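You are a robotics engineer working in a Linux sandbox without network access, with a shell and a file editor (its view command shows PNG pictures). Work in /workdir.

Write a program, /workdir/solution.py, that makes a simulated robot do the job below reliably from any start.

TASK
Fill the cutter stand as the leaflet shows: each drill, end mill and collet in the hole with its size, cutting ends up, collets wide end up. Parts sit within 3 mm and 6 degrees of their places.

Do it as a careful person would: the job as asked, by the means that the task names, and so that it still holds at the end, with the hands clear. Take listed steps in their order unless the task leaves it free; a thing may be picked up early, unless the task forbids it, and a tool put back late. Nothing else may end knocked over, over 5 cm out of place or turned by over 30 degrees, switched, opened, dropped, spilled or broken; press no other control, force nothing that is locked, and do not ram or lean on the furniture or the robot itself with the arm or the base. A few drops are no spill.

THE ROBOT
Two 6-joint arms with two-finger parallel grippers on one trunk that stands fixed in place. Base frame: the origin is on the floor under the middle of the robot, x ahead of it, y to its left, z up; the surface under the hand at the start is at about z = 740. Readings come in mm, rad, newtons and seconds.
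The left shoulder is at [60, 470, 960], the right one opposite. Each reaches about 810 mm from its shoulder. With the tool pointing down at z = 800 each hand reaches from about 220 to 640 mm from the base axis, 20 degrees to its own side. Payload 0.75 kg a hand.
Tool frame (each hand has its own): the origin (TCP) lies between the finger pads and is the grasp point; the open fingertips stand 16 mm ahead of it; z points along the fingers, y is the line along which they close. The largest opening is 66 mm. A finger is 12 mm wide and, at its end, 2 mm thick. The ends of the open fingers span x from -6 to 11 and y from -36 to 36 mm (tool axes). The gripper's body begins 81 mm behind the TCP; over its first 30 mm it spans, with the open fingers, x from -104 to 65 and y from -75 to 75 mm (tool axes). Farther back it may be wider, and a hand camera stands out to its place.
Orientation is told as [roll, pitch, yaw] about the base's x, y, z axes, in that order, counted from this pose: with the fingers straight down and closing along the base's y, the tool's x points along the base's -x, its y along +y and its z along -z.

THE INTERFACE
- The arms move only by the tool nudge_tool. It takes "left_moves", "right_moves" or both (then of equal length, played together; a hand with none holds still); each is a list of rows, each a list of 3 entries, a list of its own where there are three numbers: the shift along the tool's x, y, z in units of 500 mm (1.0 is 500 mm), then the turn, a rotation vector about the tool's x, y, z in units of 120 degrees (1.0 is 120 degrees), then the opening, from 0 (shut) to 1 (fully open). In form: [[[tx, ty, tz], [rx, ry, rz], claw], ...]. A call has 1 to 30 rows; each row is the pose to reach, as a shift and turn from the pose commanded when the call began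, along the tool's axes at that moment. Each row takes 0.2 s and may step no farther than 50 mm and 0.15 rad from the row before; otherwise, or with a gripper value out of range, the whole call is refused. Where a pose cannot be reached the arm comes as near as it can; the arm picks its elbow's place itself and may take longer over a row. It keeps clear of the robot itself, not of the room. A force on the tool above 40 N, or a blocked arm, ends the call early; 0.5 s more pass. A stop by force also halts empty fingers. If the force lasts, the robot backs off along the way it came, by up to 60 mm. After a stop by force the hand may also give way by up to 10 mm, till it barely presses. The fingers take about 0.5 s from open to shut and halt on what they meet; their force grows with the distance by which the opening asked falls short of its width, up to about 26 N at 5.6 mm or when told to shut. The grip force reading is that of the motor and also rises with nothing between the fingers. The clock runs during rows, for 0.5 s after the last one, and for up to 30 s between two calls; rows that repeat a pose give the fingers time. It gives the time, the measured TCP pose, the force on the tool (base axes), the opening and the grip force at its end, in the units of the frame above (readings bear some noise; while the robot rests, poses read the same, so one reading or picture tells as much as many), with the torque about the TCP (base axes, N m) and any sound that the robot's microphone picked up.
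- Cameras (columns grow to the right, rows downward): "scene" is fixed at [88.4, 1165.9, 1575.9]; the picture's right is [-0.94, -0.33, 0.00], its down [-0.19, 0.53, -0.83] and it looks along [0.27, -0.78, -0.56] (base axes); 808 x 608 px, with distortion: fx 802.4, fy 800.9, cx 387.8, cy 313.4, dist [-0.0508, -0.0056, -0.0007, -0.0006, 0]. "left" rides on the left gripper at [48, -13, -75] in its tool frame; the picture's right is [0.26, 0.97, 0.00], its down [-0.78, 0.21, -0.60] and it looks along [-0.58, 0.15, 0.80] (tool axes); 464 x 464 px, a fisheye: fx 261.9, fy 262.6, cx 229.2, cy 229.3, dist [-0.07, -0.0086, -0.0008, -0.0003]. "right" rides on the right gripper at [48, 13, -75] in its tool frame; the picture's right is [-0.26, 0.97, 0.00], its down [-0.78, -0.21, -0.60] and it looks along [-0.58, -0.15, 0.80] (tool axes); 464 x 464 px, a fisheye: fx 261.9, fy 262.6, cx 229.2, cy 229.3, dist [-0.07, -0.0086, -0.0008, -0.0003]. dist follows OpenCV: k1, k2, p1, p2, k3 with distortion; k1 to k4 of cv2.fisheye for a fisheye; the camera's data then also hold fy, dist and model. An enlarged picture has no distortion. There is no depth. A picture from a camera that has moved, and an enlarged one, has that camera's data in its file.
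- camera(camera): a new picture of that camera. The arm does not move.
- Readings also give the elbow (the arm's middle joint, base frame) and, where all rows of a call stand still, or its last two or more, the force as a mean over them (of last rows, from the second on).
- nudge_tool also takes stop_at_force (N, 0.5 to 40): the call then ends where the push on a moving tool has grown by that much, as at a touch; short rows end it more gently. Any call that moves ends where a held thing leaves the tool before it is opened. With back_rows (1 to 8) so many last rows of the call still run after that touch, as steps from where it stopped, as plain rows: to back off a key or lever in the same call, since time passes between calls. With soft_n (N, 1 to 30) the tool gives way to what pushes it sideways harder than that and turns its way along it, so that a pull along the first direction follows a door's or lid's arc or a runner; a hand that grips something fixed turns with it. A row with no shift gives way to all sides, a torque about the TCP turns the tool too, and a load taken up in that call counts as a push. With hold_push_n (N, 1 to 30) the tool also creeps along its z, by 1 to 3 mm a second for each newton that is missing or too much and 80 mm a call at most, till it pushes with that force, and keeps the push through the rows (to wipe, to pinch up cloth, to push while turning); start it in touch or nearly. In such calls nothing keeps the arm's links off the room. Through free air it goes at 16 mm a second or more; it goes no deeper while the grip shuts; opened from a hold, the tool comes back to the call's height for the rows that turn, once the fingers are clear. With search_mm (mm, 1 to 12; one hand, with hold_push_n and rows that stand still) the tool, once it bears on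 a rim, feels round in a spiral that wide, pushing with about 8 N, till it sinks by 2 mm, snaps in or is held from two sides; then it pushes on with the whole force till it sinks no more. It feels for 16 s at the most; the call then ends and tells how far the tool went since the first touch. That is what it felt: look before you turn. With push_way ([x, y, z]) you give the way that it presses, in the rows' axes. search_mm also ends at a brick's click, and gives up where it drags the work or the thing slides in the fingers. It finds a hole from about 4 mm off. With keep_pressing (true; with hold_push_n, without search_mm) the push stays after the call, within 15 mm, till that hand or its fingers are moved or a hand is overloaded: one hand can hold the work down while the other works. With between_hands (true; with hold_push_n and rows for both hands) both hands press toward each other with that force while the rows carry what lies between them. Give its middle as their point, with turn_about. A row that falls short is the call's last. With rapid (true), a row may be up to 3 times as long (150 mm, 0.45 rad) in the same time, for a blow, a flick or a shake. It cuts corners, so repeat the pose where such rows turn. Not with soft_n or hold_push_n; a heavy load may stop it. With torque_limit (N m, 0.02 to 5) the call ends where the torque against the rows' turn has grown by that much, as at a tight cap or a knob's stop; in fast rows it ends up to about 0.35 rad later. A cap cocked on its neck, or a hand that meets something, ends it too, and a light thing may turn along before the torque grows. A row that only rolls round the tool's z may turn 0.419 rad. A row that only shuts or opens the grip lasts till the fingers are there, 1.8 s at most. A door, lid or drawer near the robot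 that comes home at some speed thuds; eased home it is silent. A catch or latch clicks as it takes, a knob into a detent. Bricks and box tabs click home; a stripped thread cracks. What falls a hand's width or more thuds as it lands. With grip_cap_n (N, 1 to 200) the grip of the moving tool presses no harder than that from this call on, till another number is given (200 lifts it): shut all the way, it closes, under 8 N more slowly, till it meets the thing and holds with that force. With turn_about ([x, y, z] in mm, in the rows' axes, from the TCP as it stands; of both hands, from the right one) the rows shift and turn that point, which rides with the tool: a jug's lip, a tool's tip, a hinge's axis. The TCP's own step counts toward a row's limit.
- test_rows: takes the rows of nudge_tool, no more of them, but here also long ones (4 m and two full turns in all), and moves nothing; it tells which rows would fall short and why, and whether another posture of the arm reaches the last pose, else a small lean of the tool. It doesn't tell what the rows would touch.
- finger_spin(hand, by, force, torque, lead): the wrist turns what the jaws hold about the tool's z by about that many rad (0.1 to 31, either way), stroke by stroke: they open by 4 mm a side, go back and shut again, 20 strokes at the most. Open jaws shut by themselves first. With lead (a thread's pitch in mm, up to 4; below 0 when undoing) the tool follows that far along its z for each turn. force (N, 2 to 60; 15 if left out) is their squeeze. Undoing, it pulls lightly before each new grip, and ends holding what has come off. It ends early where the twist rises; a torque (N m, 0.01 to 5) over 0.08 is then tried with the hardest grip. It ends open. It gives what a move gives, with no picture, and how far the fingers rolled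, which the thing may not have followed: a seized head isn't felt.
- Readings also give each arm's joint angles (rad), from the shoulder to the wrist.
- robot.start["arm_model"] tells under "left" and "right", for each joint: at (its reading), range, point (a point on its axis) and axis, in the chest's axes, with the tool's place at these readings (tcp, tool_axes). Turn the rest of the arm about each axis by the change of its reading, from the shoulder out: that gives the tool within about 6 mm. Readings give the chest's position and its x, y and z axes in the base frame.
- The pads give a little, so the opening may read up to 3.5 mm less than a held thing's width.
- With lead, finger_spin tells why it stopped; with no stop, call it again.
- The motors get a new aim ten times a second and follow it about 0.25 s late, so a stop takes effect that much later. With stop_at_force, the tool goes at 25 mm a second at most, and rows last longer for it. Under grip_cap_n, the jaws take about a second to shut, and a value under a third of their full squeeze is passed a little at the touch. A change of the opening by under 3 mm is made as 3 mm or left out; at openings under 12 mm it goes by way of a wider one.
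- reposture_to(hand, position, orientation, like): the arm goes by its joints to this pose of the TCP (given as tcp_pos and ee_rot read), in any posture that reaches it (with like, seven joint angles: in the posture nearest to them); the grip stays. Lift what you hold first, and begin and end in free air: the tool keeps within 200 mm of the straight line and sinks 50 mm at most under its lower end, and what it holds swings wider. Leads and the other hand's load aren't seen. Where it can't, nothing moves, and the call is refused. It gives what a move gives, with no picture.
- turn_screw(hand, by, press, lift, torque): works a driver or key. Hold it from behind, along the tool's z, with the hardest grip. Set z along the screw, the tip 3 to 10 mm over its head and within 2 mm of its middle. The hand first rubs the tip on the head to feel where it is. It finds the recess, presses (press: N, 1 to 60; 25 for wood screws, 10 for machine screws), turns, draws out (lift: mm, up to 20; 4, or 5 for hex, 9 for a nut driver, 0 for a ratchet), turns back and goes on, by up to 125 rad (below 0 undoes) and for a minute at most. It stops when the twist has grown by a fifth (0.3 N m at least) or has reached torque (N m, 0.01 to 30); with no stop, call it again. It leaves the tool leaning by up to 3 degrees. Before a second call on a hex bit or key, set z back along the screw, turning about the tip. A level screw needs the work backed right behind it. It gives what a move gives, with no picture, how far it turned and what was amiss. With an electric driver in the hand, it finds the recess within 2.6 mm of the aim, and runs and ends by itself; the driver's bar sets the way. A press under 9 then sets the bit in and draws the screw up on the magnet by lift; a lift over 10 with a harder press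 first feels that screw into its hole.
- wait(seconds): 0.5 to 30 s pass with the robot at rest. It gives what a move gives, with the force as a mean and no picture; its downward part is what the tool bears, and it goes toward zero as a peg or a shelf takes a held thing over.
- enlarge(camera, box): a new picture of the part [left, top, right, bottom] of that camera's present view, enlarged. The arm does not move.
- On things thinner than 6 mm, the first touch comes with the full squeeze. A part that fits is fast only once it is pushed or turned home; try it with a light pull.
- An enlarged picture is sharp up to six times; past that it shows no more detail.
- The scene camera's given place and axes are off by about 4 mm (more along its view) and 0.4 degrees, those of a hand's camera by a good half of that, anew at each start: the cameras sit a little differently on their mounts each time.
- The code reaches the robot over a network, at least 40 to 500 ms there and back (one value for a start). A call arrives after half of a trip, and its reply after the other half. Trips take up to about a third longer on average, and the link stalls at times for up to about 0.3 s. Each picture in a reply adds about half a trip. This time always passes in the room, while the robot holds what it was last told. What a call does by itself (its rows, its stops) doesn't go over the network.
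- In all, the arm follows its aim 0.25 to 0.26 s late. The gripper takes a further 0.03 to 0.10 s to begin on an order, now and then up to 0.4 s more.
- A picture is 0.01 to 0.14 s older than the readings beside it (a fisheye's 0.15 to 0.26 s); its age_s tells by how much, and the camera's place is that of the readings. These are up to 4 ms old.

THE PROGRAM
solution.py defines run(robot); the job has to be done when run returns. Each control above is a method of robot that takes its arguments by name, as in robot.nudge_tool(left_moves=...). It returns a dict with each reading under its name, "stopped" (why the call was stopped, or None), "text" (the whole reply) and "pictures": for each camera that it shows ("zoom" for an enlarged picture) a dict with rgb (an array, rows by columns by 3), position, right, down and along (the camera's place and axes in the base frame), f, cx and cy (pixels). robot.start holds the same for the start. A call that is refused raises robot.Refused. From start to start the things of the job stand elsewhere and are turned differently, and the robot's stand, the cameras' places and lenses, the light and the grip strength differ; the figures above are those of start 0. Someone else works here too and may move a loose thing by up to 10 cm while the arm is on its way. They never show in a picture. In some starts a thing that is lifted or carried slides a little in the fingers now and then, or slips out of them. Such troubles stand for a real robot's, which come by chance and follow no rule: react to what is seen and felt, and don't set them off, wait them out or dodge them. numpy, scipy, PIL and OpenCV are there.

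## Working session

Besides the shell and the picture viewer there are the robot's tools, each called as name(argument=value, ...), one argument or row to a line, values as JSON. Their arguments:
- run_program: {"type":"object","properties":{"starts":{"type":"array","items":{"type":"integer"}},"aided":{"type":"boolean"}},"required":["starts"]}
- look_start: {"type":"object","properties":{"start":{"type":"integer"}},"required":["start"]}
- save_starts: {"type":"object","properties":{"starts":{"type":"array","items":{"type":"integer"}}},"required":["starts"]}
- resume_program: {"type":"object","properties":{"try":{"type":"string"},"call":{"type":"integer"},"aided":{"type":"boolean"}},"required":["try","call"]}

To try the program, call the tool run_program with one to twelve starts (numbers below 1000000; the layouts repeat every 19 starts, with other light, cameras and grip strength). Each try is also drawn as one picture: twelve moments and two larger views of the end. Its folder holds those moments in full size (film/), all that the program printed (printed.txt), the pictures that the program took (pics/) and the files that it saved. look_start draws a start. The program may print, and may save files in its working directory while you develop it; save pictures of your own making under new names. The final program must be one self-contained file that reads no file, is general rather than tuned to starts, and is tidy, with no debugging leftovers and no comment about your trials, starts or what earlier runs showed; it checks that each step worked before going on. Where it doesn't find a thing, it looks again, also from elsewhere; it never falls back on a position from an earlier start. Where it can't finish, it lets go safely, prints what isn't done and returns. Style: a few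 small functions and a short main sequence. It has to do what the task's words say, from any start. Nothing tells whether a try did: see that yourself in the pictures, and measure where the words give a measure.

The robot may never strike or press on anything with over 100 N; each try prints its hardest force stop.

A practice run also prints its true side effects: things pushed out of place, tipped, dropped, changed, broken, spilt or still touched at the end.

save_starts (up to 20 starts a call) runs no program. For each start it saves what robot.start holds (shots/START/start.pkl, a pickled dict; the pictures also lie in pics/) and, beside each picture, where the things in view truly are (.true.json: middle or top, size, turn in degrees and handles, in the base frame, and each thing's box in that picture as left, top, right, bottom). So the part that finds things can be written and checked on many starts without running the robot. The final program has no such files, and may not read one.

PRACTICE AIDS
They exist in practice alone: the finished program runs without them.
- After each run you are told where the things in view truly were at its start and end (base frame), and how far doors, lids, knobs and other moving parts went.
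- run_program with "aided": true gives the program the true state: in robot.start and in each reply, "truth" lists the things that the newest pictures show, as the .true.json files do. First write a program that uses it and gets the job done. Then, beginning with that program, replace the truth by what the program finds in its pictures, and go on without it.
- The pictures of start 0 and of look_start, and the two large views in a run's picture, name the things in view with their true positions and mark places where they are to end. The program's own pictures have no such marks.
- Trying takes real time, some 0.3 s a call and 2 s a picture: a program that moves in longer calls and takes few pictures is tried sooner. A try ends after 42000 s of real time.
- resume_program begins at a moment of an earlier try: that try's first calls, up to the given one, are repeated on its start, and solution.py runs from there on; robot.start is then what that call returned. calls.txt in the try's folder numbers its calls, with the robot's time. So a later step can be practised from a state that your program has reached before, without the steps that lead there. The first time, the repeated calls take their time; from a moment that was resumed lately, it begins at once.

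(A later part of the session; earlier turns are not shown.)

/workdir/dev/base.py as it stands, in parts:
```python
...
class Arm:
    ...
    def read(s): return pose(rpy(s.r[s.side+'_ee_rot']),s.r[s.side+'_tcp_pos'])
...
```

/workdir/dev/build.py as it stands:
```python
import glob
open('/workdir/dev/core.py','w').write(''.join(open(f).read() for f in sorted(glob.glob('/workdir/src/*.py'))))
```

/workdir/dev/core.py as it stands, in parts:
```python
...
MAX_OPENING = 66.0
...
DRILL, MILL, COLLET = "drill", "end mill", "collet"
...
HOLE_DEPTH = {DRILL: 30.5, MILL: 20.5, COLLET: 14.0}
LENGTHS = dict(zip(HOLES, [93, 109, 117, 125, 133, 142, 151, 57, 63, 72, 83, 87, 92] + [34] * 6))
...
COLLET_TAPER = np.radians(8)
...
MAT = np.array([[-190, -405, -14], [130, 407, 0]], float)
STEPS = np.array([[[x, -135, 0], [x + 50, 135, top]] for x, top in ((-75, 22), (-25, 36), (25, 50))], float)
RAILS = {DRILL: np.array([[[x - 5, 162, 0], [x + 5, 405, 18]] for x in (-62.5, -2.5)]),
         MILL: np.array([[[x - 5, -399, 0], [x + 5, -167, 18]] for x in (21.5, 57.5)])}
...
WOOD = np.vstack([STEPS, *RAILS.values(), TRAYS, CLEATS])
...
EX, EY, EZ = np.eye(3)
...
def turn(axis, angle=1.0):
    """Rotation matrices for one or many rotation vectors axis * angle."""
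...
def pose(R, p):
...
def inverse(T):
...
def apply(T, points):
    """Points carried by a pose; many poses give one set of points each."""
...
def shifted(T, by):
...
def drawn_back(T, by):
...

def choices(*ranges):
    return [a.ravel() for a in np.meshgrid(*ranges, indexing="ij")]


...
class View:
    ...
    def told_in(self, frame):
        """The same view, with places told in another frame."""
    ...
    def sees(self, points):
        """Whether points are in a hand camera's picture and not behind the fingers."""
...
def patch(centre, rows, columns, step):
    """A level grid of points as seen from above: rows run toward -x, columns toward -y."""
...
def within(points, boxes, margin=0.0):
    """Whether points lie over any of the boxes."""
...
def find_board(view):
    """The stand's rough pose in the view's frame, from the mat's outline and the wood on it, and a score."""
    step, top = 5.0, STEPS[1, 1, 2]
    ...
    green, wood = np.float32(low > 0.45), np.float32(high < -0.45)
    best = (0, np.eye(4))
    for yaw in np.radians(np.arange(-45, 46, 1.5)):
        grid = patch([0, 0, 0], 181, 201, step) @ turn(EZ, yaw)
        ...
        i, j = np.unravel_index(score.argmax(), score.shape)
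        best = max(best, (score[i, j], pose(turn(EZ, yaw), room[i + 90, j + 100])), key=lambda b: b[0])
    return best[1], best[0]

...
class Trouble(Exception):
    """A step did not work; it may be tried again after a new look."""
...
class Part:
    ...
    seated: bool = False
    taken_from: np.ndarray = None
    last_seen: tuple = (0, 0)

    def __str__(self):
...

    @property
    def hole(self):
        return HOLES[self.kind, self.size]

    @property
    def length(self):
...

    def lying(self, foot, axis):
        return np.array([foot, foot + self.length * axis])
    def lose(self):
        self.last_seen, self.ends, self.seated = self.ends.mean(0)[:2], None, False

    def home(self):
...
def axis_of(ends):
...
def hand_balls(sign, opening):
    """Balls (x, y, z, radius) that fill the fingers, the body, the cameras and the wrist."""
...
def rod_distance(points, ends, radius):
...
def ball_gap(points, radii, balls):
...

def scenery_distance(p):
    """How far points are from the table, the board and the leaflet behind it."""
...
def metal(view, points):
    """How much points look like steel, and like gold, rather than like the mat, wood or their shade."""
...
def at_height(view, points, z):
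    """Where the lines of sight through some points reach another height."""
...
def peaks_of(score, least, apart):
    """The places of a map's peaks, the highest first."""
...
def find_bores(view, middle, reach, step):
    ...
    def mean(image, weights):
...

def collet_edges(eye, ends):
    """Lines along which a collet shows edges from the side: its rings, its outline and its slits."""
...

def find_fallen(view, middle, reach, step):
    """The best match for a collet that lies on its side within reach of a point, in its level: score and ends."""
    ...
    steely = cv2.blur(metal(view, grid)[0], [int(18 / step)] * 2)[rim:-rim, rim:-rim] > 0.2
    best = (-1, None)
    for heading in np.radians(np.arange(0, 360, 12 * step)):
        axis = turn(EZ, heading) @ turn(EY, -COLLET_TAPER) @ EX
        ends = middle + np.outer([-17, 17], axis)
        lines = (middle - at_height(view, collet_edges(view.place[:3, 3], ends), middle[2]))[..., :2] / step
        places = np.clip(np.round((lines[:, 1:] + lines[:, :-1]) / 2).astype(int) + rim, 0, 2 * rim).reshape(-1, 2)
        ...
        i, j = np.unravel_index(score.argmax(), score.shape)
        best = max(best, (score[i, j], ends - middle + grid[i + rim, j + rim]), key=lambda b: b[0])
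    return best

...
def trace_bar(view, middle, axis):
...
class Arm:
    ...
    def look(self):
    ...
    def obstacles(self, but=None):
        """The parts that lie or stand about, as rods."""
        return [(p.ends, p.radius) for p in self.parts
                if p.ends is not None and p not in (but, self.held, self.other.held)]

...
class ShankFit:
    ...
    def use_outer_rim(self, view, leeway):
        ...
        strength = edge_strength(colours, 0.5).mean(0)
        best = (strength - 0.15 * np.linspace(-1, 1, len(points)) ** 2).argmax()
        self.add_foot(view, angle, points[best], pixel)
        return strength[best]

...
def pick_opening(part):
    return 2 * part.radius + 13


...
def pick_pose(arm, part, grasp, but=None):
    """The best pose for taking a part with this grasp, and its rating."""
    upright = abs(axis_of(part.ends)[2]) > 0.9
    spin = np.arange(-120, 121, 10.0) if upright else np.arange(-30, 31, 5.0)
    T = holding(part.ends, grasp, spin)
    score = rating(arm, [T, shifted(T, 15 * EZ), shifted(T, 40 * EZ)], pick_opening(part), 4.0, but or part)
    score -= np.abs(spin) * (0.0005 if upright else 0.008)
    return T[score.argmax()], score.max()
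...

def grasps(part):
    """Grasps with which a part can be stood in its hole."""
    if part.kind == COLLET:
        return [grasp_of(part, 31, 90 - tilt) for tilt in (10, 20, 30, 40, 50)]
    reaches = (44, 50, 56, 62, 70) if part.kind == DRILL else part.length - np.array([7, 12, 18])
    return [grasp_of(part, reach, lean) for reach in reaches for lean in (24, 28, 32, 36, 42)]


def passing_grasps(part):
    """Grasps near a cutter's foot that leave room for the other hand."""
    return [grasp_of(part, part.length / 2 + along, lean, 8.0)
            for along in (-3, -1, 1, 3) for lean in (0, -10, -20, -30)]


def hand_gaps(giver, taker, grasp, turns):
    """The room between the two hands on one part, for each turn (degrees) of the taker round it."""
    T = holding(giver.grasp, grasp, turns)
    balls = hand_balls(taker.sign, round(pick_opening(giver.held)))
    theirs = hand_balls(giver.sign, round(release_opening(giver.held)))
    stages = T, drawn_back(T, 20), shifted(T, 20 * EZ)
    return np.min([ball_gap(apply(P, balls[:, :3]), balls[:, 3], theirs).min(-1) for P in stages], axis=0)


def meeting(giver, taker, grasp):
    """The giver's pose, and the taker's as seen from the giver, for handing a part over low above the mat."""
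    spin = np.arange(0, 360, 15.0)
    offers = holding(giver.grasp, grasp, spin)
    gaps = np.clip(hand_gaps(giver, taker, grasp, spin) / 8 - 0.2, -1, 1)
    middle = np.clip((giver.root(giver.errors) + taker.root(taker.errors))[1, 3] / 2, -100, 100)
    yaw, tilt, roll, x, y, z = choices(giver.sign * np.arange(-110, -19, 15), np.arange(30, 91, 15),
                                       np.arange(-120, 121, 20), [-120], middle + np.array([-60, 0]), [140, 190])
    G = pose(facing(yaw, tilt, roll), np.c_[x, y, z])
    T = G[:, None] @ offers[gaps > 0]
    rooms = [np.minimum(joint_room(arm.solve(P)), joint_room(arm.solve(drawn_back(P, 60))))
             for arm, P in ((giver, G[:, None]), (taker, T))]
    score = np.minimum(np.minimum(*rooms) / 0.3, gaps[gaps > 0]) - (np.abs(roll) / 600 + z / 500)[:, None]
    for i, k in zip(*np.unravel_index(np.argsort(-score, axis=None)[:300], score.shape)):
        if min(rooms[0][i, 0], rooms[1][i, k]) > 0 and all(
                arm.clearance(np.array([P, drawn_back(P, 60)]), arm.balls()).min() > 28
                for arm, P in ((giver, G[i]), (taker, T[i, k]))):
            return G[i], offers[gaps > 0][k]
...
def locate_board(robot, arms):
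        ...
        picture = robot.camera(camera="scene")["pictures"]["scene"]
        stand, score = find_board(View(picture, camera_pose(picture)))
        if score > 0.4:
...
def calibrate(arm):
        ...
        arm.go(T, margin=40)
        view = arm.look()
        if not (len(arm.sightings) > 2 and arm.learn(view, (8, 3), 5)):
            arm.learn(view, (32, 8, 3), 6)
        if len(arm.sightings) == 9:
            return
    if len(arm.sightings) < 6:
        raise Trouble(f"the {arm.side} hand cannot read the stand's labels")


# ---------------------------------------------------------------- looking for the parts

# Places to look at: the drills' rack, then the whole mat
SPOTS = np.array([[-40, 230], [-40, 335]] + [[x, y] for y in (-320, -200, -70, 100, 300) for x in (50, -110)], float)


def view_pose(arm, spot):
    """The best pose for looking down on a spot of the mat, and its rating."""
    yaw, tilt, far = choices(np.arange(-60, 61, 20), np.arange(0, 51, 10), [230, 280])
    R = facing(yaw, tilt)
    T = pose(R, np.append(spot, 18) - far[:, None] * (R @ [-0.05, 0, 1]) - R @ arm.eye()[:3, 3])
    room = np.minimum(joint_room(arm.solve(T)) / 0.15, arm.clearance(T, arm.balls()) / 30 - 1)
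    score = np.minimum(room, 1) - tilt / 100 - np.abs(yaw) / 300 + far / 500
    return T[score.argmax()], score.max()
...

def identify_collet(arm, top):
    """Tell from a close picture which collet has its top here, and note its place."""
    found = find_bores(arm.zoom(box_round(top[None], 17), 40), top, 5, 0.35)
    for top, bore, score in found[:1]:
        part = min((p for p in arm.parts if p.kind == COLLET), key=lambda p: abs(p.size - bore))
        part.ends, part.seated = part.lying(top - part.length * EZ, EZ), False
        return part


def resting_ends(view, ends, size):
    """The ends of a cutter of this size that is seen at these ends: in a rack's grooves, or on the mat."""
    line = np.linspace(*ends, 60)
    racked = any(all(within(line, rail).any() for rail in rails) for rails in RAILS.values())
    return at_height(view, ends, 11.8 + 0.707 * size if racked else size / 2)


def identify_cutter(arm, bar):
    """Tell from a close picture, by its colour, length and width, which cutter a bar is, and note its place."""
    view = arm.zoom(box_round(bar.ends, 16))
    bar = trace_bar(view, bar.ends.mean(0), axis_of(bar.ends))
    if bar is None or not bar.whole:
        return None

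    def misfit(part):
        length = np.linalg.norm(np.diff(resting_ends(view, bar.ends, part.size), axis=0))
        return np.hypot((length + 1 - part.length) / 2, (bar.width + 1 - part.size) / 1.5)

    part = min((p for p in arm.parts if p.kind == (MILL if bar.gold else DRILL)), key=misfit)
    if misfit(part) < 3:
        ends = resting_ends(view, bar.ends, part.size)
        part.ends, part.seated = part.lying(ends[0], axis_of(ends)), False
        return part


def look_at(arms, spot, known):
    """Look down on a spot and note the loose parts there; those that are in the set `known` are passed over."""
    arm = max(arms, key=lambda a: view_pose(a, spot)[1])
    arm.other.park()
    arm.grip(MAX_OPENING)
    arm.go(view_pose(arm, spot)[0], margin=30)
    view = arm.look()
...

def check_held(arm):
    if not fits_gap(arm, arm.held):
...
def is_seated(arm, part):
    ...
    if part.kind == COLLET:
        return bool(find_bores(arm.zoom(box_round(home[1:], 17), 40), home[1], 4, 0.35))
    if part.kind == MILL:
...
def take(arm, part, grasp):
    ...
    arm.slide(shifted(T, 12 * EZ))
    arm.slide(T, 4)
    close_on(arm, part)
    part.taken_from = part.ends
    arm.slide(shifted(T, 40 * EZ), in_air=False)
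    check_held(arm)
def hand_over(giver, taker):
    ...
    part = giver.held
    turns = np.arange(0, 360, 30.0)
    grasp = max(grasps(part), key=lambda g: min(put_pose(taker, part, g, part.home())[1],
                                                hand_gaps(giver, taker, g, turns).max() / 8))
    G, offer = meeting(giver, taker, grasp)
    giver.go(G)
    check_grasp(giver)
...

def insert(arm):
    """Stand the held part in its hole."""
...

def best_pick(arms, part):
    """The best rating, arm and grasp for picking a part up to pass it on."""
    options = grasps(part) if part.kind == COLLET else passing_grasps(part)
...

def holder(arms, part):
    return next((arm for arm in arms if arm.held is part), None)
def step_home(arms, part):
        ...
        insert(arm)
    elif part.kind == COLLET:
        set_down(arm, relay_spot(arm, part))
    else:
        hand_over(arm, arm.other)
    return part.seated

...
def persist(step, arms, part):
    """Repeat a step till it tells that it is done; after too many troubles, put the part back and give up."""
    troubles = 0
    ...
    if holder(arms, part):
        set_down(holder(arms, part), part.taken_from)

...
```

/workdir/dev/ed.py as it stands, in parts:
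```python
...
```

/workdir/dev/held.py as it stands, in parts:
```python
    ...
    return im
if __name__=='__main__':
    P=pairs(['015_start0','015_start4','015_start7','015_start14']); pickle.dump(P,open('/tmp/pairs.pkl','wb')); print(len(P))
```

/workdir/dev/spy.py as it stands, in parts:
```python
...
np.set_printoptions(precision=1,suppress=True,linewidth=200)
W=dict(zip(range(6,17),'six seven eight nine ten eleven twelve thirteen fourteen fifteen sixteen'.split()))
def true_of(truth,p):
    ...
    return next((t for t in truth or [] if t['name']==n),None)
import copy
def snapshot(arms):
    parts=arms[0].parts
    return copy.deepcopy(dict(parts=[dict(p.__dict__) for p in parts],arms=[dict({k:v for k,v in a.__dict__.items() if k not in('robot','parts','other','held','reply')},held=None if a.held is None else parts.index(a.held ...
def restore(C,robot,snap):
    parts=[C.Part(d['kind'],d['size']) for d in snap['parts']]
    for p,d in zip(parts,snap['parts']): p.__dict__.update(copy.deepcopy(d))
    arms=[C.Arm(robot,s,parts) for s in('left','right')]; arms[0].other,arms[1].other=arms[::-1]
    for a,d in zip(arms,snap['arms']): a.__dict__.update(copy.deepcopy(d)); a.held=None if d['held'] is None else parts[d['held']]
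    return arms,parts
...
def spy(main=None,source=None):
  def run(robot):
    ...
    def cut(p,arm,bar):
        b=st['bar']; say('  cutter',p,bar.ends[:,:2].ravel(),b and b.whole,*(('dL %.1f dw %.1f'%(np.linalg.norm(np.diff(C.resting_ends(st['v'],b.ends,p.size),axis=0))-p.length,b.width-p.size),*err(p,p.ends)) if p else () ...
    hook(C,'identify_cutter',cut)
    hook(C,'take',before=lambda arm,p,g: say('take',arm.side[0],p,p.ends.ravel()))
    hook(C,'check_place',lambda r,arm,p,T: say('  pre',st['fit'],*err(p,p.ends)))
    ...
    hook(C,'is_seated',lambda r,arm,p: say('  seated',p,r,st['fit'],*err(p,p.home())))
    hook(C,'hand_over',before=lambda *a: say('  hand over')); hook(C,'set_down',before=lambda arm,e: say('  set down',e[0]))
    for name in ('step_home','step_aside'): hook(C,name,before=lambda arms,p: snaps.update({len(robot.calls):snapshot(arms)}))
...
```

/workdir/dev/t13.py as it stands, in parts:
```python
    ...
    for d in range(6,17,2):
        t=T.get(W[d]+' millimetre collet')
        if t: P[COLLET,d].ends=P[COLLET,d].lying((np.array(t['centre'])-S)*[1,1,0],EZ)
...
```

```bash
cd /workdir; cp -r src src_023; cat > dev/e_.py <<'E'
from ed import *
# parts
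sub('35','''    taken_from: np.ndarray = None
    last_seen: tuple = (0, 0)
''','''    first_place: np.ndarray = None  # its ends when it was first taken
    lost_at: np.ndarray = None  # x and y of its middle when it last went missing
''')
sub('35','''    def lying(self, foot, axis):''','''    @property
    def upright(self):
        return abs(axis_of(self.ends)[2]) > 0.9

    def lying(self, foot, axis):''')
sub('35','self.last_seen, self.ends','self.lost_at, self.ends')
sub('35','''def scenery_distance(p):''','''def floor_under(points):
    """The height of the mat, or of the wood on it, under some points."""
    return np.max([within(points, box) * box[1, 2] for box in WOOD], axis=0)


def scenery_distance(p):''')
sub('40','''        """The parts that lie or stand about, as rods."""
        return [(p.ends, p.radius) for p in self.parts
                if p.ends is not None and p not in (but, self.held, self.other.held)]''',
'''        """The parts that lie or stand about, as rods; a lost one might be standing in its hole."""
        return [(p.home() if p.ends is None else p.ends, p.radius) for p in self.parts
                if (p.ends is not None or p.lost_at is not None) and p not in (but, self.held, self.other.held)]''')
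# finding
sub('36','''def collet_edges(''','''def find_lumps(view, middle, reach):
    """Points on lumps of steel, of about a collet's size, on the board within reach of a point."""
    grid = patch(middle, reach, reach, 2.0)
    steel = metal(view, grid)[0] * view.sees(grid) * within(at_height(view, grid, 0), MAT)
    return [grid[i, j] for i, j in peaks_of(cv2.GaussianBlur(steel, (0, 0), 4), 0.3, 11)]


def collet_edges(''')
sub('36','''def find_fallen(view''','''def fallen_collet(middle, heading):
    return middle + np.outer([-17, 17], turn(EZ, np.radians(heading)) @ turn(EY, -COLLET_TAPER) @ EX)


def find_fallen(view''')
sub('36','''    for heading in np.radians(np.arange(0, 360, 12 * step)):
        axis = turn(EZ, heading) @ turn(EY, -COLLET_TAPER) @ EX
        ends = middle + np.outer([-17, 17], axis)
''','''    for heading in np.arange(0, 360, 12 * step):
        ends = fallen_collet(middle, heading)
''')
tail('56','def identify_collet(','''def identify_collet(arm, top):
    """Tell from a close picture which collet has its top here, and note its place."""
    for top, bore, _ in find_bores(arm.zoom(box_round(top[None], 17), 40), top, 5, 0.35)[:1]:
        part = min((p for p in arm.parts if p.kind == COLLET), key=lambda p: abs(p.size - bore))
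        if not part.seated and not within(top, STEPS):
            part.ends = part.lying(top - part.length * EZ, EZ)
            return part


def locate_fallen(arm, point, reach):
    """The score and the ends of a collet that lies on its side near the line of sight through a point."""
    eye = (arm.tool() @ arm.eye())[:3, 3]
    sight = eye + np.linspace(0, eye[2] / (eye - point)[2], 400)[:, None] * (point - eye)
    middle = sight[np.argmax(sight[:, 2] < floor_under(sight) + 12.3)]
    return find_fallen(arm.zoom(box_round(middle[None], 20 + reach), 40), middle, reach, 0.4)


def resting_ends(arm, view, ends, part):
    """The true ends of a cutter that is seen at these: in a rack's grooves, or as low as other things let it lie."""
    line = np.linspace(*ends, 60)
    if abs(axis_of(ends)[1]) < 0.15 and any(all(within(line, rail).any() for rail in rails) for rails in RAILS.values()):
        return at_height(view, ends, 11.8 + 0.707 * part.size)
    heights = np.transpose(choices(*[part.radius + np.arange(0, 70, 1.5)] * 2))
    tries = at_height(view, ends, heights[..., None])
    lines = np.linspace(tries[:, 0], tries[:, 1], 40, axis=1)
    gaps = [lines[..., 2] - floor_under(lines) + 0.7] + [rod_distance(lines, *rod) + 2 for rod in arm.obstacles(part)]
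    return tries[np.argmin(heights.mean(1) + 20 * np.maximum(part.radius - np.min(gaps, axis=(0, 2)), 0))]


def identify_cutter(arm, bar):
    """Tell from a close picture, by its colour, length and width, which cutter a bar is, and note its place."""
    view = arm.zoom(box_round(bar.ends, 16))
    bar = trace_bar(view, bar.ends.mean(0), axis_of(bar.ends))
    if bar is None or not bar.whole:
        return None
    places = {p: resting_ends(arm, view, bar.ends, p) for p in arm.parts
              if p.kind == (MILL if bar.gold else DRILL) and not p.seated}

    def misfit(part):
        length = np.linalg.norm(np.diff(places[part], axis=0))
        return np.hypot((length + 1 - part.length) / 2, (bar.width + 1 - part.size) / 1.5)

    part = min(places, key=misfit, default=None)
    if part and misfit(part) < 3:
        part.ends = part.lying(places[part][0], axis_of(places[part]))
        return part


def look_at(arms, spot, known):
    """Look down on a spot and note the loose parts there; those that are in the set `known` are passed over."""
    arm = max(arms, key=lambda a: view_pose(a, spot)[1])
    arm.other.park()
    arm.grip(MAX_OPENING)
    arm.go(view_pose(arm, spot)[0], margin=30)
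    view = arm.look()
    arm.learn(view, least=4)
    for top, _, _ in find_bores(view, np.append(spot, LENGTHS[COLLET, 6]), 150, 0.8):
        if not explained(view, top, known):
            known |= {identify_collet(arm, top)} - {None}
    for bar in find_bars(view, np.append(spot, 18), 170):
        new = [not explained(view, point, known) for point in np.linspace(*bar.ends, 7)]
        if bar.whole and np.linalg.norm(np.diff(bar.ends, axis=0)) > 48 and sum(new) > 3:
            known |= {identify_cutter(arm, bar)} - {None}
    return arm, view


def look_for_fallen(arm, view, spot, known, part):
    """See whether a lump of steel in a view is the missing collet, lying on its side."""
    for point in find_lumps(view, np.append(spot, 12), 130):
        if part.ends is None and not explained(view, point, known):
            score, ends = locate_fallen(arm, point, 12)
            part.ends = ends if score > 0.42 else None


def search(arms, wanted, spots):
    """Look at one spot after the other till all the wanted parts are found."""
    known = {p for p in arms[0].parts if p.seated}
    for spot in spots:
        if all(p.ends is not None for p in wanted):
            return
        try:
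            arm, view = look_at(arms, spot, known)
            if [p.kind for p in wanted] == [COLLET]:
                look_for_fallen(arm, view, spot, known, *wanted)
        except Trouble as trouble:
            print(f"Could not look at a part of the mat: {trouble}")


def find_again(arms, part):
    """Look for a part where it was last known, and from there outward."""
    middle = np.zeros(2) if part.lost_at is None else np.clip(part.lost_at, *MAT[:, :2])
    spots = np.vstack([SPOTS, SPOTS + [25, 50], middle])
    search(arms, [part], spots[np.argsort(np.linalg.norm(spots - middle, axis=1))])
    if part.ends is None:
        raise Trouble(f"the {part} is not to be found")
''')
# plan
sub('50','''    return 2 * part.radius + 13
''','''    return 2 * part.radius + (20 if part.kind == COLLET and not part.upright else 13)
''')
sub('50','''    upright = abs(axis_of(part.ends)[2]) > 0.9
    spin = np.arange(-120, 121, 10.0) if upright else''','''    spin = np.arange(-120, 121, 10.0) if part.upright else''')
sub('50','0.0005 if upright','0.0005 if part.upright')
span('50','def grasps(part):','def meeting(','''def grasps(part):
    """Grasps with which a part can be stood in its hole."""
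    if part.kind == COLLET and part.upright:
        return [grasp_of(part, 31, lean) for lean in (80, 70, 60, 50, 40)]
    if part.kind == COLLET:
        return [grasp_of(part, 26, lean, ahead) for lean in (36, 44, 52) for ahead in (8, 11)]
    reaches = (44, 50, 56, 62, 70) if part.kind == DRILL else part.length * np.array([0.915, 0.86, 0.8])
    return [grasp_of(part, reach, lean) for reach in reaches for lean in (24, 28, 32, 36, 42)]


def passing_grasps(part, ahead):
    """Grasps for moving a part; on a cutter they leave room for the other hand."""
    if part.kind == COLLET:
        return grasps(part) + [grasp_of(part, 25, lean, ahead) for lean in (-5, 8, 22) if not part.upright]
    if part.kind == MILL:
        return [grasp_of(part, part.length / 2 + along, lean, ahead) for along in (-3, -1, 1, 3) for lean in (0, -10, -20, -30)]
    return [grasp_of(part, max(part.length / 2 + 6, 72) + along, lean, ahead) for along in (0, 4, 8) for lean in (20, 10, 0, -10)]


def hand_gaps(giver, taker, grasp, turns):
    """The room between the two hands on one part, for each turn (degrees) of the taker round it.

    Fingers that open along the same line could push each other off the part, so they need more.
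    """
    T = holding(giver.grasp, grasp, turns)
    balls = hand_balls(taker.sign, round(pick_opening(giver.held)))
    theirs = hand_balls(giver.sign, round(release_opening(giver.held)))
    stages = T, drawn_back(T, 20), shifted(T, 20 * EZ)
    gaps = np.min([ball_gap(apply(P, balls[:, :3]), balls[:, 3], theirs).min(-1) for P in stages], axis=0)
    return gaps - 4 * T[:, 1, 1] ** 2


def best_offer(giver, taker):
    """The best rating and grasp with which the other hand can take a held cutter and stand it in its hole."""
    part, turns = giver.held, np.arange(0, 360, 30.0)
    return best((min(put_pose(taker, part, g, part.home())[1], hand_gaps(giver, taker, g, turns).max() / 8 - 0.2), g)
                for g in grasps(part))


''')
sub('20','''def choices(''','''def best(rated):
    """Of tuples that begin with a rating, the one rated highest."""
    return max(rated, key=lambda entry: entry[0])


def choices(''')
sub('36','''    best = (-1, None)
''','''    matches = []
''')
sub('36','''        best = max(best, (score[i, j], ends - middle + grid[i + rim, j + rim]), key=lambda b: b[0])
    return best''','''        matches.append((score[i, j], ends - middle + grid[i + rim, j + rim]))
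    return best(matches)''')
sub('32','    best = (0, np.eye(4))\n','    matches = []\n')
sub('32','''        best = max(best, (score[i, j], pose(turn(EZ, yaw), room[i + 90, j + 100])), key=lambda b: b[0])
    return best[1], best[0]''','''        matches.append((score[i, j], pose(turn(EZ, yaw), room[i + 90, j + 100])))
    return best(matches)''')
sub('32',"The stand's rough pose in the view's frame, from the mat's outline and the wood on it, and a score.","A score and the stand's rough pose in the view's frame, from the mat's outline and the wood on it.")
sub('55','stand, score = find_board','score, stand = find_board')
sub('45','''        best = (strength - 0.15''','''        peak = (strength - 0.15''');sub('45','points[best], pixel)\n        return strength[best]','points[peak], pixel)\n        return strength[peak]')
# checks
span('58','    view = arm.look()\n    if part.kind == COLLET:\n        found','def check_held','''    view = arm.look()
    if part.kind == COLLET and part.upright:
        found = find_bores(view, part.ends[1], 12, 0.5)
        if found and identify_collet(arm, found[0][0]) is part:
            return
    elif part.kind == COLLET:
        score, ends = locate_fallen(arm, part.ends.mean(0), 6)
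        if score > 0.3 and axis_of(ends) @ axis_of(part.ends) > 0.9:
            part.ends = ends
            return
    else:
        fit = ShankFit(part, apply(inverse(T), part.ends), [2, 0.02, 0.7, 0.01, 2])
        if fit.use_sides(view.told_in(T), (2, 25), 5) > 0.45 and fit.use_outer_rim(view.told_in(T), 7) > 0.55:
            part.ends = apply(T, fit.ends())
            return
    found_here_again = part.lost_at is not None and np.linalg.norm(part.ends.mean(0)[:2] - part.lost_at) < 3
    if not found_here_again:
        part.lose()
        raise Trouble(f"the {part} is not where it was")


''')
sub('58','''        return bool(find_bores(arm.zoom(box_round(home[1:], 17), 40), home[1], 4, 0.35))''',
'''        found = find_bores(arm.zoom(box_round(home[1:], 17), 40), home[1], 4, 0.35)
        return any(abs(bore - part.size) < 1 for _, bore, _ in found)''')
# steps
sub('60','''    arm.slide(T, 4)
    close_on(arm, part)
    part.taken_from = part.ends
''','''    near_floor = apply(T, 16 * EZ)[2] - floor_under(T[:3, 3]) < 3
    arm.slide(shifted(T, -2 * near_floor * EZ), 4, in_air=not near_floor)
    close_on(arm, part)
    part.first_place = part.ends if part.first_place is None else part.first_place
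''')
span('60','''    turns = np.arange(0, 360, 30.0)
    grasp = max(''','    giver.go(G)','''    G, offer = meeting(giver, taker, best_offer(giver, taker)[1])
''')
span('60','def insert(arm):','def holder(','''def lower_home(arm):
    """From above its hole, bring the held part down into it; tells whether it went."""
    part = arm.held
    for attempt, (along, across) in enumerate(ASIDES):
        check_grasp(arm)
        H = reachable_put(arm, part.home())
        aside = (along * np.cross(H[:3, 1], EZ) + across * H[:3, 1]) * (2 if part.kind == COLLET else 1)
        mouth = shifted(H, HOLE_DEPTH[part.kind] * EZ + aside + PUSH_DRIFT * arm.inward(H))
        if enter_hole(arm, mouth) and (attempt > 3 or not has_swivelled(arm)):
            if part.kind != COLLET:
                sink(arm, shifted(H, 3 * EZ), 8)
            return True
        arm.slide(shifted(mouth, 12 * EZ), 4, in_air=False)
    return False


def insert(arm):
    """Stand the held part in its hole."""
    part = arm.held
    arm.other.park()
    arm.go(shifted(reachable_put(arm, part.home()), (HOLE_DEPTH[part.kind] + 12) * EZ))
    try:
        if not lower_home(arm):
            if part.kind == COLLET:
                set_down(arm)
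            raise Trouble(f"the {part} does not go into its hole")
    except Trouble:
        slipped = arm.held and not fits_gap(arm, part)
        if not slipped:
            raise
    part.ends = part.home()
    let_go(arm)
    part.seated = is_seated(arm, part)
    if not part.seated:
        arm.slide(shifted(arm.tool(), 20 * EZ))
        part.seated = is_seated(arm, part)
    if not part.seated:
        part.lose()
        raise Trouble(f"the {part} does not stand in its hole")


def best_pick(arms, part, but):
    """The best rating, arm and grasp for picking a part up to move it; shallow grasps only where deep ones do not fit."""
    return best((min(pick_pose(arm, part, g, but)[1], most), arm, g) for arm in arms
                for ahead, most in ((8, 2), (11, 0.14), (14, 0.12)) for g in passing_grasps(part, ahead))


def best_way(arms, part, but):
    """The best rating, arm and grasp for taking a part so that it gets home without being put down."""
    puts = [(put_pose(arm, but, g, part.home())[1], arm, g) for arm in arms for g in grasps(part)]
    way = best((min(score, pick_pose(arm, part, g, but)[1]), arm, g) for score, arm, g in puts)
    givers = [arm for arm in arms if any(score > 0 and taker is not arm for score, taker, _ in puts)]
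    if way[0] < 0.3 and part.kind != COLLET and givers:
        return best([way, best_pick(givers, part, but)])
    return way


def relay_spot(arm):
    """The ends at which a hand can best put its part down, so that it can be brought home from there."""
    part = arm.held

    def worth(ends, most):
        moved, line = Part(part.kind, part.size, ends), np.linspace(*ends, 9)
        room = min([rod_distance(line, *rod).min() for rod in arm.obstacles(part)] + [99])
        here = min(pick_pose(arm, moved, arm.grasp, part)[1], room / 45 - 0.3)
        onward = best_way([arm, arm.other], moved, part)[0] if here > 0 else here
        return min(here, max(onward, 0.01 * here), most) + 0.01 * min(here, onward)

    if part.kind == COLLET:
        steady = [part.lying(np.array([x, y, 0.0]), EZ) for x in (-120, -150) for y in range(-150, 121, 45)]
        rolling = [fallen_collet([-125, y, 12], heading) for y in (-100, -30, 40, 110) for heading in (140, 180, 220)]
    else:
        steady = [part.first_place]
        rolling = [part.lying(np.array([-130, y - way * part.length / 2, part.radius]), way * EY)
                   for y in (-90, 0, 70) for way in (-1, 1)]
    return best([(worth(ends, 2), ends) for ends in steady] + [(worth(ends, 0.1), ends) for ends in rolling])[1]


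def set_down(arm):
    """Put the held part down in a free place."""
    part, ends = arm.held, relay_spot(arm)
    T = pick_pose(arm, Part(part.kind, part.size, ends), arm.grasp, part)[0]
    arm.other.park()
    arm.go(shifted(T, 25 * EZ))
    check_held(arm)
    arm.slide(shifted(T, -1.0 * EZ), 3, in_air=False)
    part.ends = ends
    let_go(arm)


def fetch(arms, part):
    """Pick a part up: so that it can be brought home, else so that it can be put down in a better place."""
    way = best_way(arms, part, part)
    if way[0] < (0.3 if part.kind == COLLET else 0):
        way = best([way, best_pick(arms, part, part)])
    score, arm, grasp = way
    if score > 0:
        take(arm, part, grasp)
        return
    near = [p for p in arm.parts if p.kind == COLLET and p is not part and p.ends is not None and not p.seated
            and rod_distance(p.ends[1], part.ends, part.radius) < 60]
    if not near:
        raise Trouble(f"no hand can take the {part}")
    persist(step_aside, arms, min(near, key=lambda p: rod_distance(p.ends[1], part.ends, part.radius)))


''')
sub('60','''    elif part.kind == COLLET:
        set_down(arm, relay_spot(arm, part))
    else:
        hand_over(arm, arm.other)
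''','''    elif part.kind != COLLET and best_offer(arm, arm.other)[0] > 0:
        hand_over(arm, arm.other)
    else:
        set_down(arm)
''')
sub('60','''        set_down(arm, relay_spot(arm, part))
    elif part.ends is None:''','''        set_down(arm)
    elif part.ends is None:''')
sub('60','best_pick(arms, part)\n        take','best_pick(arms, part, part)\n        take')
sub('60','set_down(holder(arms, part), part.taken_from)','set_down(holder(arms, part))')
sub('60','after too many troubles, put the part back and give up','after too many troubles, put the part down and give up')
E
python3 dev/e_.py && python3 dev/build.py && cat dev/shots.py | head -40; grep -n 'best\b' dev/core.py | grep -v '"""\|best(' 
```

```text
import sys; sys.path.insert(0,'/workdir/dev')
from core import *; from mont import *; import pickle,json,glob
O=[(548,-53),(498,-153),(448,-3),(498,-153),(448,-103),(548,-103),(448,-53),(548,-153),(498,-203),(448,-153),(548,-153),(498,-103),(498,-53),(498,-53),(598,-53),(498,-103),(548,-153),(498,-203),(548,-103)]
def stand(k): return np.array([O[k%19][0]-39,O[k%19][1]+183,754.])
def start(k): return pickle.load(open(f'/workdir/shots/{k}/start.pkl','rb'))
def truth(k):
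    T={}
    for f in glob.glob(f'/workdir/shots/{k}/**/*.true.json',recursive=True):
        j=json.load(open(f)); j=j if isinstance(j,list) else j.get('things',j)
        for t in j: T[t['name']]=t
    return T
def scene(k):
    p=start(k)['pictures']['scene']; return View(p,shifted(camera_pose(p),-stand(k)))
def box_lines(lo,hi):
    c=np.array([[x,y,z] for x in (lo[0],hi[0]) for y in (lo[1],hi[1]) for z in (lo[2],hi[2])],float)
    return [(c[i],c[j]) for i in range(8) for j in range(i) if bin(i^j).count('1')==1]
def draw(view,lines,col=(255,0,255),im=None):
    im=view.rgb.astype(np.uint8).copy() if im is None else im
    for a,b in lines:
        P=np.linspace(a,b,12); uv=view.pixels(P); ok=view.shows(P,-50)
        if ok.sum()>1: cv2.polylines(im,[(uv[ok]*8).astype(np.int32)],False,col,1,cv2.LINE_AA,3)
    return im
class Fake:
    def __init__(s,k): s.start=start(k)
def arms(k):
    P=nominal(); L,R=Arm(Fake(k),'left',list(P.values())),Arm(Fake(k),'right',list(P.values())); L.other,R.other=R,L; L.P=P
    for A in (L,R): A.base=pose(np.eye(3),-stand(k))
    return L,R
def nominal():
    P={k:Part(*k) for k in HOLES}
    for d,y in {12:0,6:-40,16:-80,10:-120,14:-160,8:-200}.items():
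        p=P[MILL,d]; p.ends=p.lying(np.array([39-p.length/2,y-183,11.8+.707*d]),EX)
    for d,y in {10:361,7:396,11:431,8:466,12:501,6:536,9:571}.items():
        p=P[DRILL,d]; p.ends=p.lying(np.array([{6:-84,7:-79,8:-76,9:-74,10:-72,11:-70,12:-68.5}[d]+39-p.length/2,y-183,11.8+.707*d]),EX)
    return P
```

```bash
cd /workdir; cat > dev/t52.py <<'E'
from shots import *
import time
np.set_printoptions(precision=2,suppress=True,linewidth=200)
W=dict(zip(range(6,17),'six seven eight nine ten eleven twelve thirteen fourteen fifteen sixteen'.split()))
lean=lambda e: np.degrees(np.arctan2(-axis_of(e)[2],-axis_of(e)[0]))
def desc(g):
    ax=axis_of(g); t=-g[0,0]/ax[0]; return '%.0f/%.0f/%.0f'%(t,lean(g),(g[0]+t*ax)[2])
if __name__=='__main__':
  for k in map(int,sys.argv[1:]):
    L,R=AR=arms(k); P=L.P; T=truth(k); S=stand(k); row=[]
    for d in range(6,17,2):
        t=T.get(W[d]+' millimetre collet')
        if t: P[COLLET,d].ends=P[COLLET,d].lying((np.array(t['centre'])-S)*[1,1,0],EZ)
    for key in ORDER:
        p=P[key]
        if p.ends is None: row.append('?'); continue
        s,a,g=best_way(AR,p,p)
        if s<=0: row.append('X%.1f'%best_pick(AR,p,p)[0])
        elif put_pose(a,p,g,p.home())[1]>.1: row.append(a.side[0]+'%.1f'%s)
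        else:
            a.held,a.grasp=p,g; o,g2=best_offer(a,a.other) if p.kind!=COLLET else (0,g)
            try: meeting(a,a.other,g2); m=''
            except Trouble: m='NOMEET'
            row.append('[%s%.1f %s>%s %.1f%s]'%(a.side[0],s,desc(g),desc(g2),o,m) if p.kind==DRILL or o<.25 or m else 'h%.1f'%min(s,o)); a.held=None
        p.ends=p.home()
    print(k,S[:2],' '.join(row[:7]),'|',' '.join(row[7:13]),'|',' '.join(row[13:]),flush=True)
E
(python3 dev/t52.py 0 1 2 3 4 5 6 7 8 > /tmp/a.txt 2>&1 &  python3 dev/t52.py 9 10 11 12 13 14 15 16 17 18 > /tmp/b.txt 2>&1; wait); cat /tmp/a.txt /tmp/b.txt
```

```text
0 [509. 130.] l1.1 l1.1 l1.1 l1.1 l1.1 l1.1 l1.1 | h1.1 h1.1 h0.7 h1.1 h1.1 h0.7 | l1.1 X1.1 l0.9 [r0.1 31/40/5>31/40/5 0.0NOMEET] r0.6 r0.9
1 [459.  30.] l1.1 l1.1 l1.1 l1.1 l1.0 l1.0 l1.1 | h1.1 r0.8 h1.0 h1.1 h1.1 h0.6 | X1.1 r0.6 r0.9 r0.9 r0.9 r0.9
2 [409. 180.] l1.1 l1.1 l1.1 l1.1 l1.1 l1.1 l1.1 | h1.1 r0.4 h1.0 h1.1 h1.1 h0.8 | l0.5 l0.9 l0.9 X1.1 l0.9 l0.9
3 [459.  30.] l1.1 l1.1 l1.1 l1.1 l1.0 l1.0 l1.1 | h1.1 r0.7 h1.0 h1.1 h1.1 h0.6 | X1.1 r0.6 l0.9 r0.9 r0.9 r0.9
4 [409.  80.] l1.1 l1.1 l1.1 l1.1 l1.1 l1.1 l1.1 | r0.9 r0.8 h1.0 h1.1 h1.1 h0.6 | X1.1 r0.1 X-0.0 r0.9 l0.9 r0.9
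5 [509.  80.] l1.1 l1.1 l1.1 l1.1 l1.0 l1.1 l1.1 | h1.1 h1.1 h1.0 h1.1 h1.1 h0.8 | X1.1 X1.1 l0.9 r0.7 l0.9 r0.9
6 [409. 130.] l1.1 l1.1 l1.1 l1.1 l1.1 l1.1 l1.1 | r0.6 r0.8 h1.0 h1.1 h1.1 h0.6 | l0.5 X1.1 l0.9 l0.9 l0.9 r0.9
7 [509.  30.] l1.1 l1.1 l1.1 l1.1 l0.5 l0.9 l0.8 | h1.0 h1.1 h1.0 h1.1 h1.1 h0.6 | X1.1 r0.2 r0.8 r0.9 r0.9 r0.9
8 [459. -20.] l1.1 l1.1 l1.1 l1.1 l0.3 l0.9 l0.7 | h1.0 r0.7 h1.0 h1.1 h1.1 h0.6 | r0.7 r0.9 r0.9 r0.9 r0.1 r0.9
9 [409.  30.] l1.1 l1.1 l1.1 l1.1 l1.0 l1.1 l1.1 | r0.9 r0.8 h1.0 h1.1 h1.1 h0.6 | r0.2 r0.8 l0.9 r0.9 l0.9 r0.9
10 [509.  30.] l1.1 l1.1 l1.1 l1.1 l0.5 l0.9 l0.8 | h1.0 h1.1 h1.0 h1.1 h1.1 h0.6 | X1.1 r0.2 l0.9 r0.9 r0.9 r0.9
11 [459.  80.] l1.1 l1.1 l1.1 l1.1 l1.1 l1.1 l1.1 | h1.1 r0.5 h1.0 h1.1 h1.1 h0.6 | X1.1 X1.1 l0.9 r0.9 r0.9 r0.9
12 [459. 130.] l1.1 l1.1 l1.1 l1.1 l1.1 l1.1 l1.1 | h1.1 h1.1 h1.0 h1.1 h1.1 h0.8 | X1.1 l0.7 X1.1 r0.4 l0.9 l0.9
13 [459. 130.] l1.1 l1.1 l1.1 l1.1 l1.1 l1.1 l1.1 | h1.1 h1.1 h1.0 h1.1 h1.1 h0.8 | l0.3 l0.4 l0.9 r0.4 l0.9 r0.9
14 [559. 130.] l1.1 l1.1 l1.1 l1.0 l1.0 l1.1 l1.1 | h1.0 h1.1 h0.4 h1.0 h1.1 h0.4 | X1.1 X1.1 l0.9 X1.1 l0.7 r0.8
15 [459.  80.] l1.1 l1.1 l1.1 l1.1 l1.1 l1.1 l1.1 | h1.1 r0.5 h1.0 h1.1 h1.1 h0.6 | X1.1 X1.1 r0.4 r0.9 l0.9 r0.9
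16 [509.  30.] l1.1 l1.1 l1.1 l1.1 l0.5 l0.9 l0.8 | h1.0 h1.1 h1.0 h1.1 h1.1 h0.6 | X1.1 r0.2 r0.8 l0.9 r0.9 r0.9
17 [459. -20.] l1.1 l1.1 l1.1 l1.1 l0.3 l0.9 l0.7 | r0.6 r0.8 h1.0 h1.1 h1.1 h0.6 | r0.7 r0.9 l0.9 r0.9 r0.9 r0.9
18 [509.  80.] l1.1 l1.1 l1.1 l1.1 l1.0 l1.1 l1.1 | h1.1 h1.1 h1.0 h1.1 h1.1 h0.8 | X1.1 X1.1 l0.9 r0.7 r0.9 r0.9
```

```bash
cd /workdir; cat > dev/t53.py <<'E'
from t52 import *
for k in (8,7):
    L,R=AR=arms(k); P=L.P
    for key in ORDER[:7]:
        p=P[key]; s,a,g=best_pick([L],p,p); a.held,a.grasp=p,g; o,g2=best_offer(L,R)
        try: G,off=meeting(L,R,g2); m='turn %.0f'%np.degrees(np.arccos(off[1,1]))
        except (Trouble,ValueError): m='NOMEET'
        print(k,p,'%.2f'%s,desc(g),desc(g2),'%.2f'%o,m,hand_gaps(L,R,g2,np.arange(0,181,30.)).round()); a.held=None; p.ends=p.home()
E
cat > dev/t54.py <<'E'
from t52 import *
for k in (4,14):
    L,R=AR=arms(k); P=L.P
    for key in ORDER[:13]: P[key].ends=P[key].home()
    p=P[COLLET,6]
    for xy in [(-125,158),(-150,0),(-120,-120),(-20,-270),(90,-300),(-150,330),(60,250)]:
        row=[]
        for h in range(0,360,30):
            p.ends=fallen_collet([*xy,12],h); s,a,g=best_way(AR,p,p)
            if s>=.3: row.append(a.side[0]+'%.1f'%s); continue
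            s2,a2,g2=best_pick(AR,p,p)
            if s>=s2 and s>0: row.append(a.side[0]+'%.1f'%s); continue
            if s2<=0: row.append('NONE'); continue
            a2.held,a2.grasp=p,g2; t=time.time(); e=relay_spot(a2); q=Part(COLLET,6,e); row.append('%s%.0f%s%.1f'%(a2.side[0].upper(),lean(g2),'u' if q.upright else '_',min(pick_pose(a2,q,g2,p)[1],best_way(AR,q,p)[0]))); a2.held=None
        print(k,xy,*row,flush=True)
E
(python3 dev/t53.py > /tmp/a.txt 2>&1 &  time python3 dev/t54.py > /tmp/b.txt 2>&1; wait); cat /tmp/a.txt /tmp/b.txt
```

```text
/workdir/dev/t53.py:6: RuntimeWarning: invalid value encountered in arccos
  try: G,off=meeting(L,R,g2); m='turn %.0f'%np.degrees(np.arccos(off[1,1]))
8 9 mm drill 1.10 72/10/8 44/24/5 0.11 turn nan [  2.   2.  -1.  -8. -22. -50. -76.]
8 8 mm drill 1.09 72/-0/8 44/24/5 0.14 turn 180 [  3.   2.  -3. -11. -21. -50. -57.]
8 7 mm drill 1.09 72/-10/8 44/24/5 0.20 turn 180 [  3.   0.  -5. -12. -23. -41. -57.]
8 6 mm drill 1.03 72/-10/8 44/24/5 0.20 turn 180 [  3.   0.  -4. -11. -23. -41. -57.]
8 12 mm drill 1.10 82/-0/8 50/24/5 0.47 turn 180 [  5.   3.  -1. -11. -25. -49. -60.]
8 11 mm drill 1.10 77/10/8 44/24/5 0.44 turn 180 [  6.   6.   3.  -7. -21. -50. -80.]
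8 10 mm drill 1.10 72/10/8 44/24/5 0.15 turn 180 [  3.   2.  -0.  -8. -22. -50. -76.]
7 9 mm drill 1.10 72/10/8 44/24/5 0.11 turn nan [  2.   2.  -1.  -8. -22. -50. -76.]
7 8 mm drill 1.10 72/-10/8 44/24/5 0.08 turn nan [  3.   0.  -5. -12. -24. -41. -57.]
7 7 mm drill 1.09 72/-10/8 44/24/5 -0.15 turn 180 [  3.   0.  -5. -12. -23. -41. -57.]
7 6 mm drill 1.03 72/-10/8 44/42/5 -1.00 NOMEET [ -2.  -5. -10. -14. -21. -25. -50.]
7 12 mm drill 1.10 82/-0/8 50/24/5 0.47 turn 180 [  5.   3.  -1. -11. -25. -49. -60.]
7 11 mm drill 1.10 77/10/8 44/24/5 0.44 turn 180 [  6.   6.   3.  -7. -21. -50. -80.]
7 10 mm drill 1.10 72/-0/8 44/24/5 0.19 turn 180 [  3.   2.  -3. -11. -23. -50. -58.]
4 (-125, 158) l1.1 l1.1 l1.1 l1.1 L8_-0.1 L8_-0.1 L8_-0.1 L8_-0.1 L8_-0.1 l1.1 l1.1 L8_-0.1
4 (-150, 0) L8_-0.1 L8_-0.1 l1.1 l1.1 R-5_-0.1 L8_-0.1 L8_-0.1 L8_-0.1 L8_-0.1 l1.1 l1.1 L8_-0.1
4 (-120, -120) R8_-0.1 L8_-0.1 l1.0 l1.1 R8_-0.1 L8_-0.1 L8_-0.1 L8_-0.1 L8_-0.1 R8_-0.1 R8_-0.1 R8_-0.1
4 (-20, -270) R36u1.0 R8_-0.1 R-5_-0.1 R-5_-0.1 R36u1.0 R44u1.0 R52u1.0 R52u1.0 R36u1.0 R36u1.0 R-5_-0.1 R8_-0.1
4 (90, -300) R8_-0.1 R-5_-0.1 R8_-0.1 R-5_-0.1 R-5_-0.1 R-5_-0.1 R8_-0.1 R8_-0.1 R-5_-0.1 R-5_-0.1 R44u1.0 R8_-0.1
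4 (-150, 330) l1.1 l1.1 l1.1 l1.1 L-5_-0.1 L8_-0.1 L8_-0.1 L-5_-0.1 L-5_-0.1 l1.1 l1.1 l1.1
4 (60, 250) L8_-0.1 l1.1 l1.1 l1.1 l1.1 l0.3 l1.0 l1.1 L8_-0.1 L8_-0.1 l1.0 L8_-0.1
14 (-125, 158) l1.1 l1.1 l1.1 l1.1 l1.0 l0.5 l1.0 l1.1 l1.1 l1.1 l1.1 L8_1.1
14 (-150, 0) L8_1.1 L8_1.1 l1.1 l1.1 l0.6 l0.5 l1.1 l1.1 l1.1 l1.0 L8_1.1 L8_1.1
14 (-120, -120) L-5_1.0 R-5_-0.1 l1.0 l1.1 l1.0 l1.1 l1.1 l0.7 R36u1.1 R36u1.1 L-5_1.0 L-5_1.0
14 (-20, -270) R-5_-0.1 R-5_-0.1 R-5_-0.1 R-5_0.4 R-5_0.4 R44u1.1 R36u1.1 R22_1.0 R36u1.1 R36u1.1 R8_0.1 R-5_-0.1
14 (90, -300) NONE NONE NONE NONE NONE NONE R36u1.1 NONE NONE NONE NONE R-5_0.8
14 (-150, 330) l1.1 l1.1 l1.1 l1.1 l1.1 l1.0 l0.4 l1.1 l1.1 l1.1 l1.1 l1.1
14 (60, 250) L-5_1.0 L-5_1.0 L8_1.1 l1.1 l1.1 l1.1 l0.8 l1.1 L8_1.1 L8_1.1 L-5_1.0 L-5_1.0
real	3m18.627s
user	3m17.440s
sys	0m13.223s
```

```bash
cd /workdir; cat > dev/e_.py <<'E'
from ed import *
sub('60','for heading in (140, 180, 220)]','for heading in (80, 180, 280)]')
sub('50','for lean in (-5, 8, 22) if','for lean in (-32, -12, 8, 22) if')
E
python3 dev/e_.py && python3 dev/build.py && sed -i 's/for k in (4,14)/for k in map(int,sys.argv[1:])/' dev/t54.py && (python3 dev/t54.py 4 > /tmp/a.txt 2>&1 &  python3 dev/t54.py 14 > /tmp/b.txt 2>&1; wait); cat /tmp/a.txt /tmp/b.txt
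python3 - <<'E'
import re
s=open('/workdir/dev/spy.py').read()
s=s.replace("C.resting_ends(st['v'],b.ends,p.size)","C.resting_ends(arm,st['v'],b.ends,p)")
s=s.replace("hook(C,'set_down',before=lambda arm,e: say('  set down',e[0]))","hook(C,'relay_spot',lambda e,arm: say('  set down',e.ravel()))\n    hook(C,'locate_fallen',lambda r,arm,pt,reach: say('  fallen? %.2f'%r[0],r[1].mean(0),'heading %.0f'%np.degrees(np.arctan2(*axis_of(r[1])[1::-1]))))")
s=s.replace("say('take',arm.side[0],p,p.ends.ravel())","say('take',arm.side[0],p,p.ends.ravel(),desc(g))")
s=s.replace("import copy\n","import copy\ndef desc(g):\n    ax=axis_of(g); t=-g[0,0]/ax[0]; return '%.0f/%.0f/%.0f'%(t,np.degrees(np.arctan2(-ax[2],-ax[0])),(g[0]+t*ax)[2])\n")
s=s.replace("    for p,d in zip(parts,snap['parts']): p.__dict__.update(copy.deepcopy(d))","    for p,d in zip(parts,snap['parts']):\n        p.__dict__.update(copy.deepcopy(d))\n        if 'taken_from' in d: p.first_place=d['taken_from']; p.lost_at=None if isinstance(d['last_seen'],tuple) else d['last_seen']")
open('/workdir/dev/spy.py','w').write(s)
E
cat > dev/e3.py <<'E'
import numpy as np
def finish(C,robot,say,arms,parts,only=None):
    for p in parts:
        if not p.seated and (only is None or (p.kind,p.size) in only): C.persist(C.step_home,arms,p)
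    for a in arms: a.park()
    print([str(p) for p in parts if not p.seated])
def main(C,robot,say,arms,parts): finish(C,robot,say,arms,parts,[(C.COLLET,6)])
E
cat > solution.py <<'E'
import sys; sys.path.insert(0,'/workdir/dev')
from spy import resumed
import e3
run=resumed('023_start23',562,e3.main)
E
```

```text
4 (-125, 158) l1.1 l1.1 l1.1 l1.1 L8_1.1 L8_1.1 L8_1.1 L8_1.1 L8_1.1 l1.1 l1.1 L8_1.1
4 (-150, 0) L8_1.1 L8_1.1 l1.1 l1.1 R-12_1.0 L8_1.1 L8_1.1 L8_1.1 L8_1.1 l1.1 l1.1 L8_1.1
4 (-120, -120) R8_1.1 L8_1.1 l1.0 l1.1 R8_1.1 L8_1.1 L8_1.1 L8_1.1 L8_1.1 R8_1.1 R8_1.1 R8_1.1
4 (-20, -270) R36u1.0 R8_1.1 R8_1.1 R-12_1.1 R36u1.0 R44u1.0 R52u1.0 R52u1.0 R36u1.0 R36u1.0 R-12_1.0 R8_1.1
4 (90, -300) R8_1.1 R-12_1.0 R8_1.1 R-12_1.1 R-32_0.9 R-12_1.0 R8_1.1 R8_1.1 R8_1.1 R-12_1.1 R44u1.0 R8_1.1
4 (-150, 330) l1.1 l1.1 l1.1 l1.1 L-12_1.0 L8_1.1 L8_1.1 L-12_1.0 L22_1.0 l1.1 l1.1 l1.1
4 (60, 250) L8_1.1 l1.1 l1.1 l1.1 l1.1 l0.3 l1.0 l1.1 L8_1.1 L8_1.1 l1.0 L8_1.1
14 (-125, 158) l1.1 l1.1 l1.1 l1.1 l1.0 l0.5 l1.0 l1.1 l1.1 l1.1 l1.1 L8_1.1
14 (-150, 0) L8_1.1 L8_1.1 l1.1 l1.1 l0.6 l0.5 l1.1 l1.1 l1.1 l1.0 L8_1.1 L8_1.1
14 (-120, -120) L-12_1.0 R-12_1.0 l1.0 l1.1 l1.0 l1.1 l1.1 l0.7 R36u1.1 R36u1.1 L-12_1.0 L-12_1.0
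14 (-20, -270) R-12_1.0 R-12_1.0 R-12_1.0 R-12_1.0 R-12_1.0 R44u1.1 R36u1.1 R22_1.0 R36u1.1 R36u1.1 R8_0.1 R-12_1.0
14 (90, -300) R-32_0.9 R-32_0.9 R-32_1.1 NONE NONE NONE R36u1.1 NONE NONE NONE NONE R-12_1.1
14 (-150, 330) l1.1 l1.1 l1.1 l1.1 l1.1 l1.0 l0.4 l1.1 l1.1 l1.1 l1.1 l1.1
14 (60, 250) L-12_1.0 L8_1.1 L8_1.1 l1.1 l1.1 l1.1 l0.8 l1.1 L8_1.1 L8_1.1 L8_1.1 L-12_1.0
```

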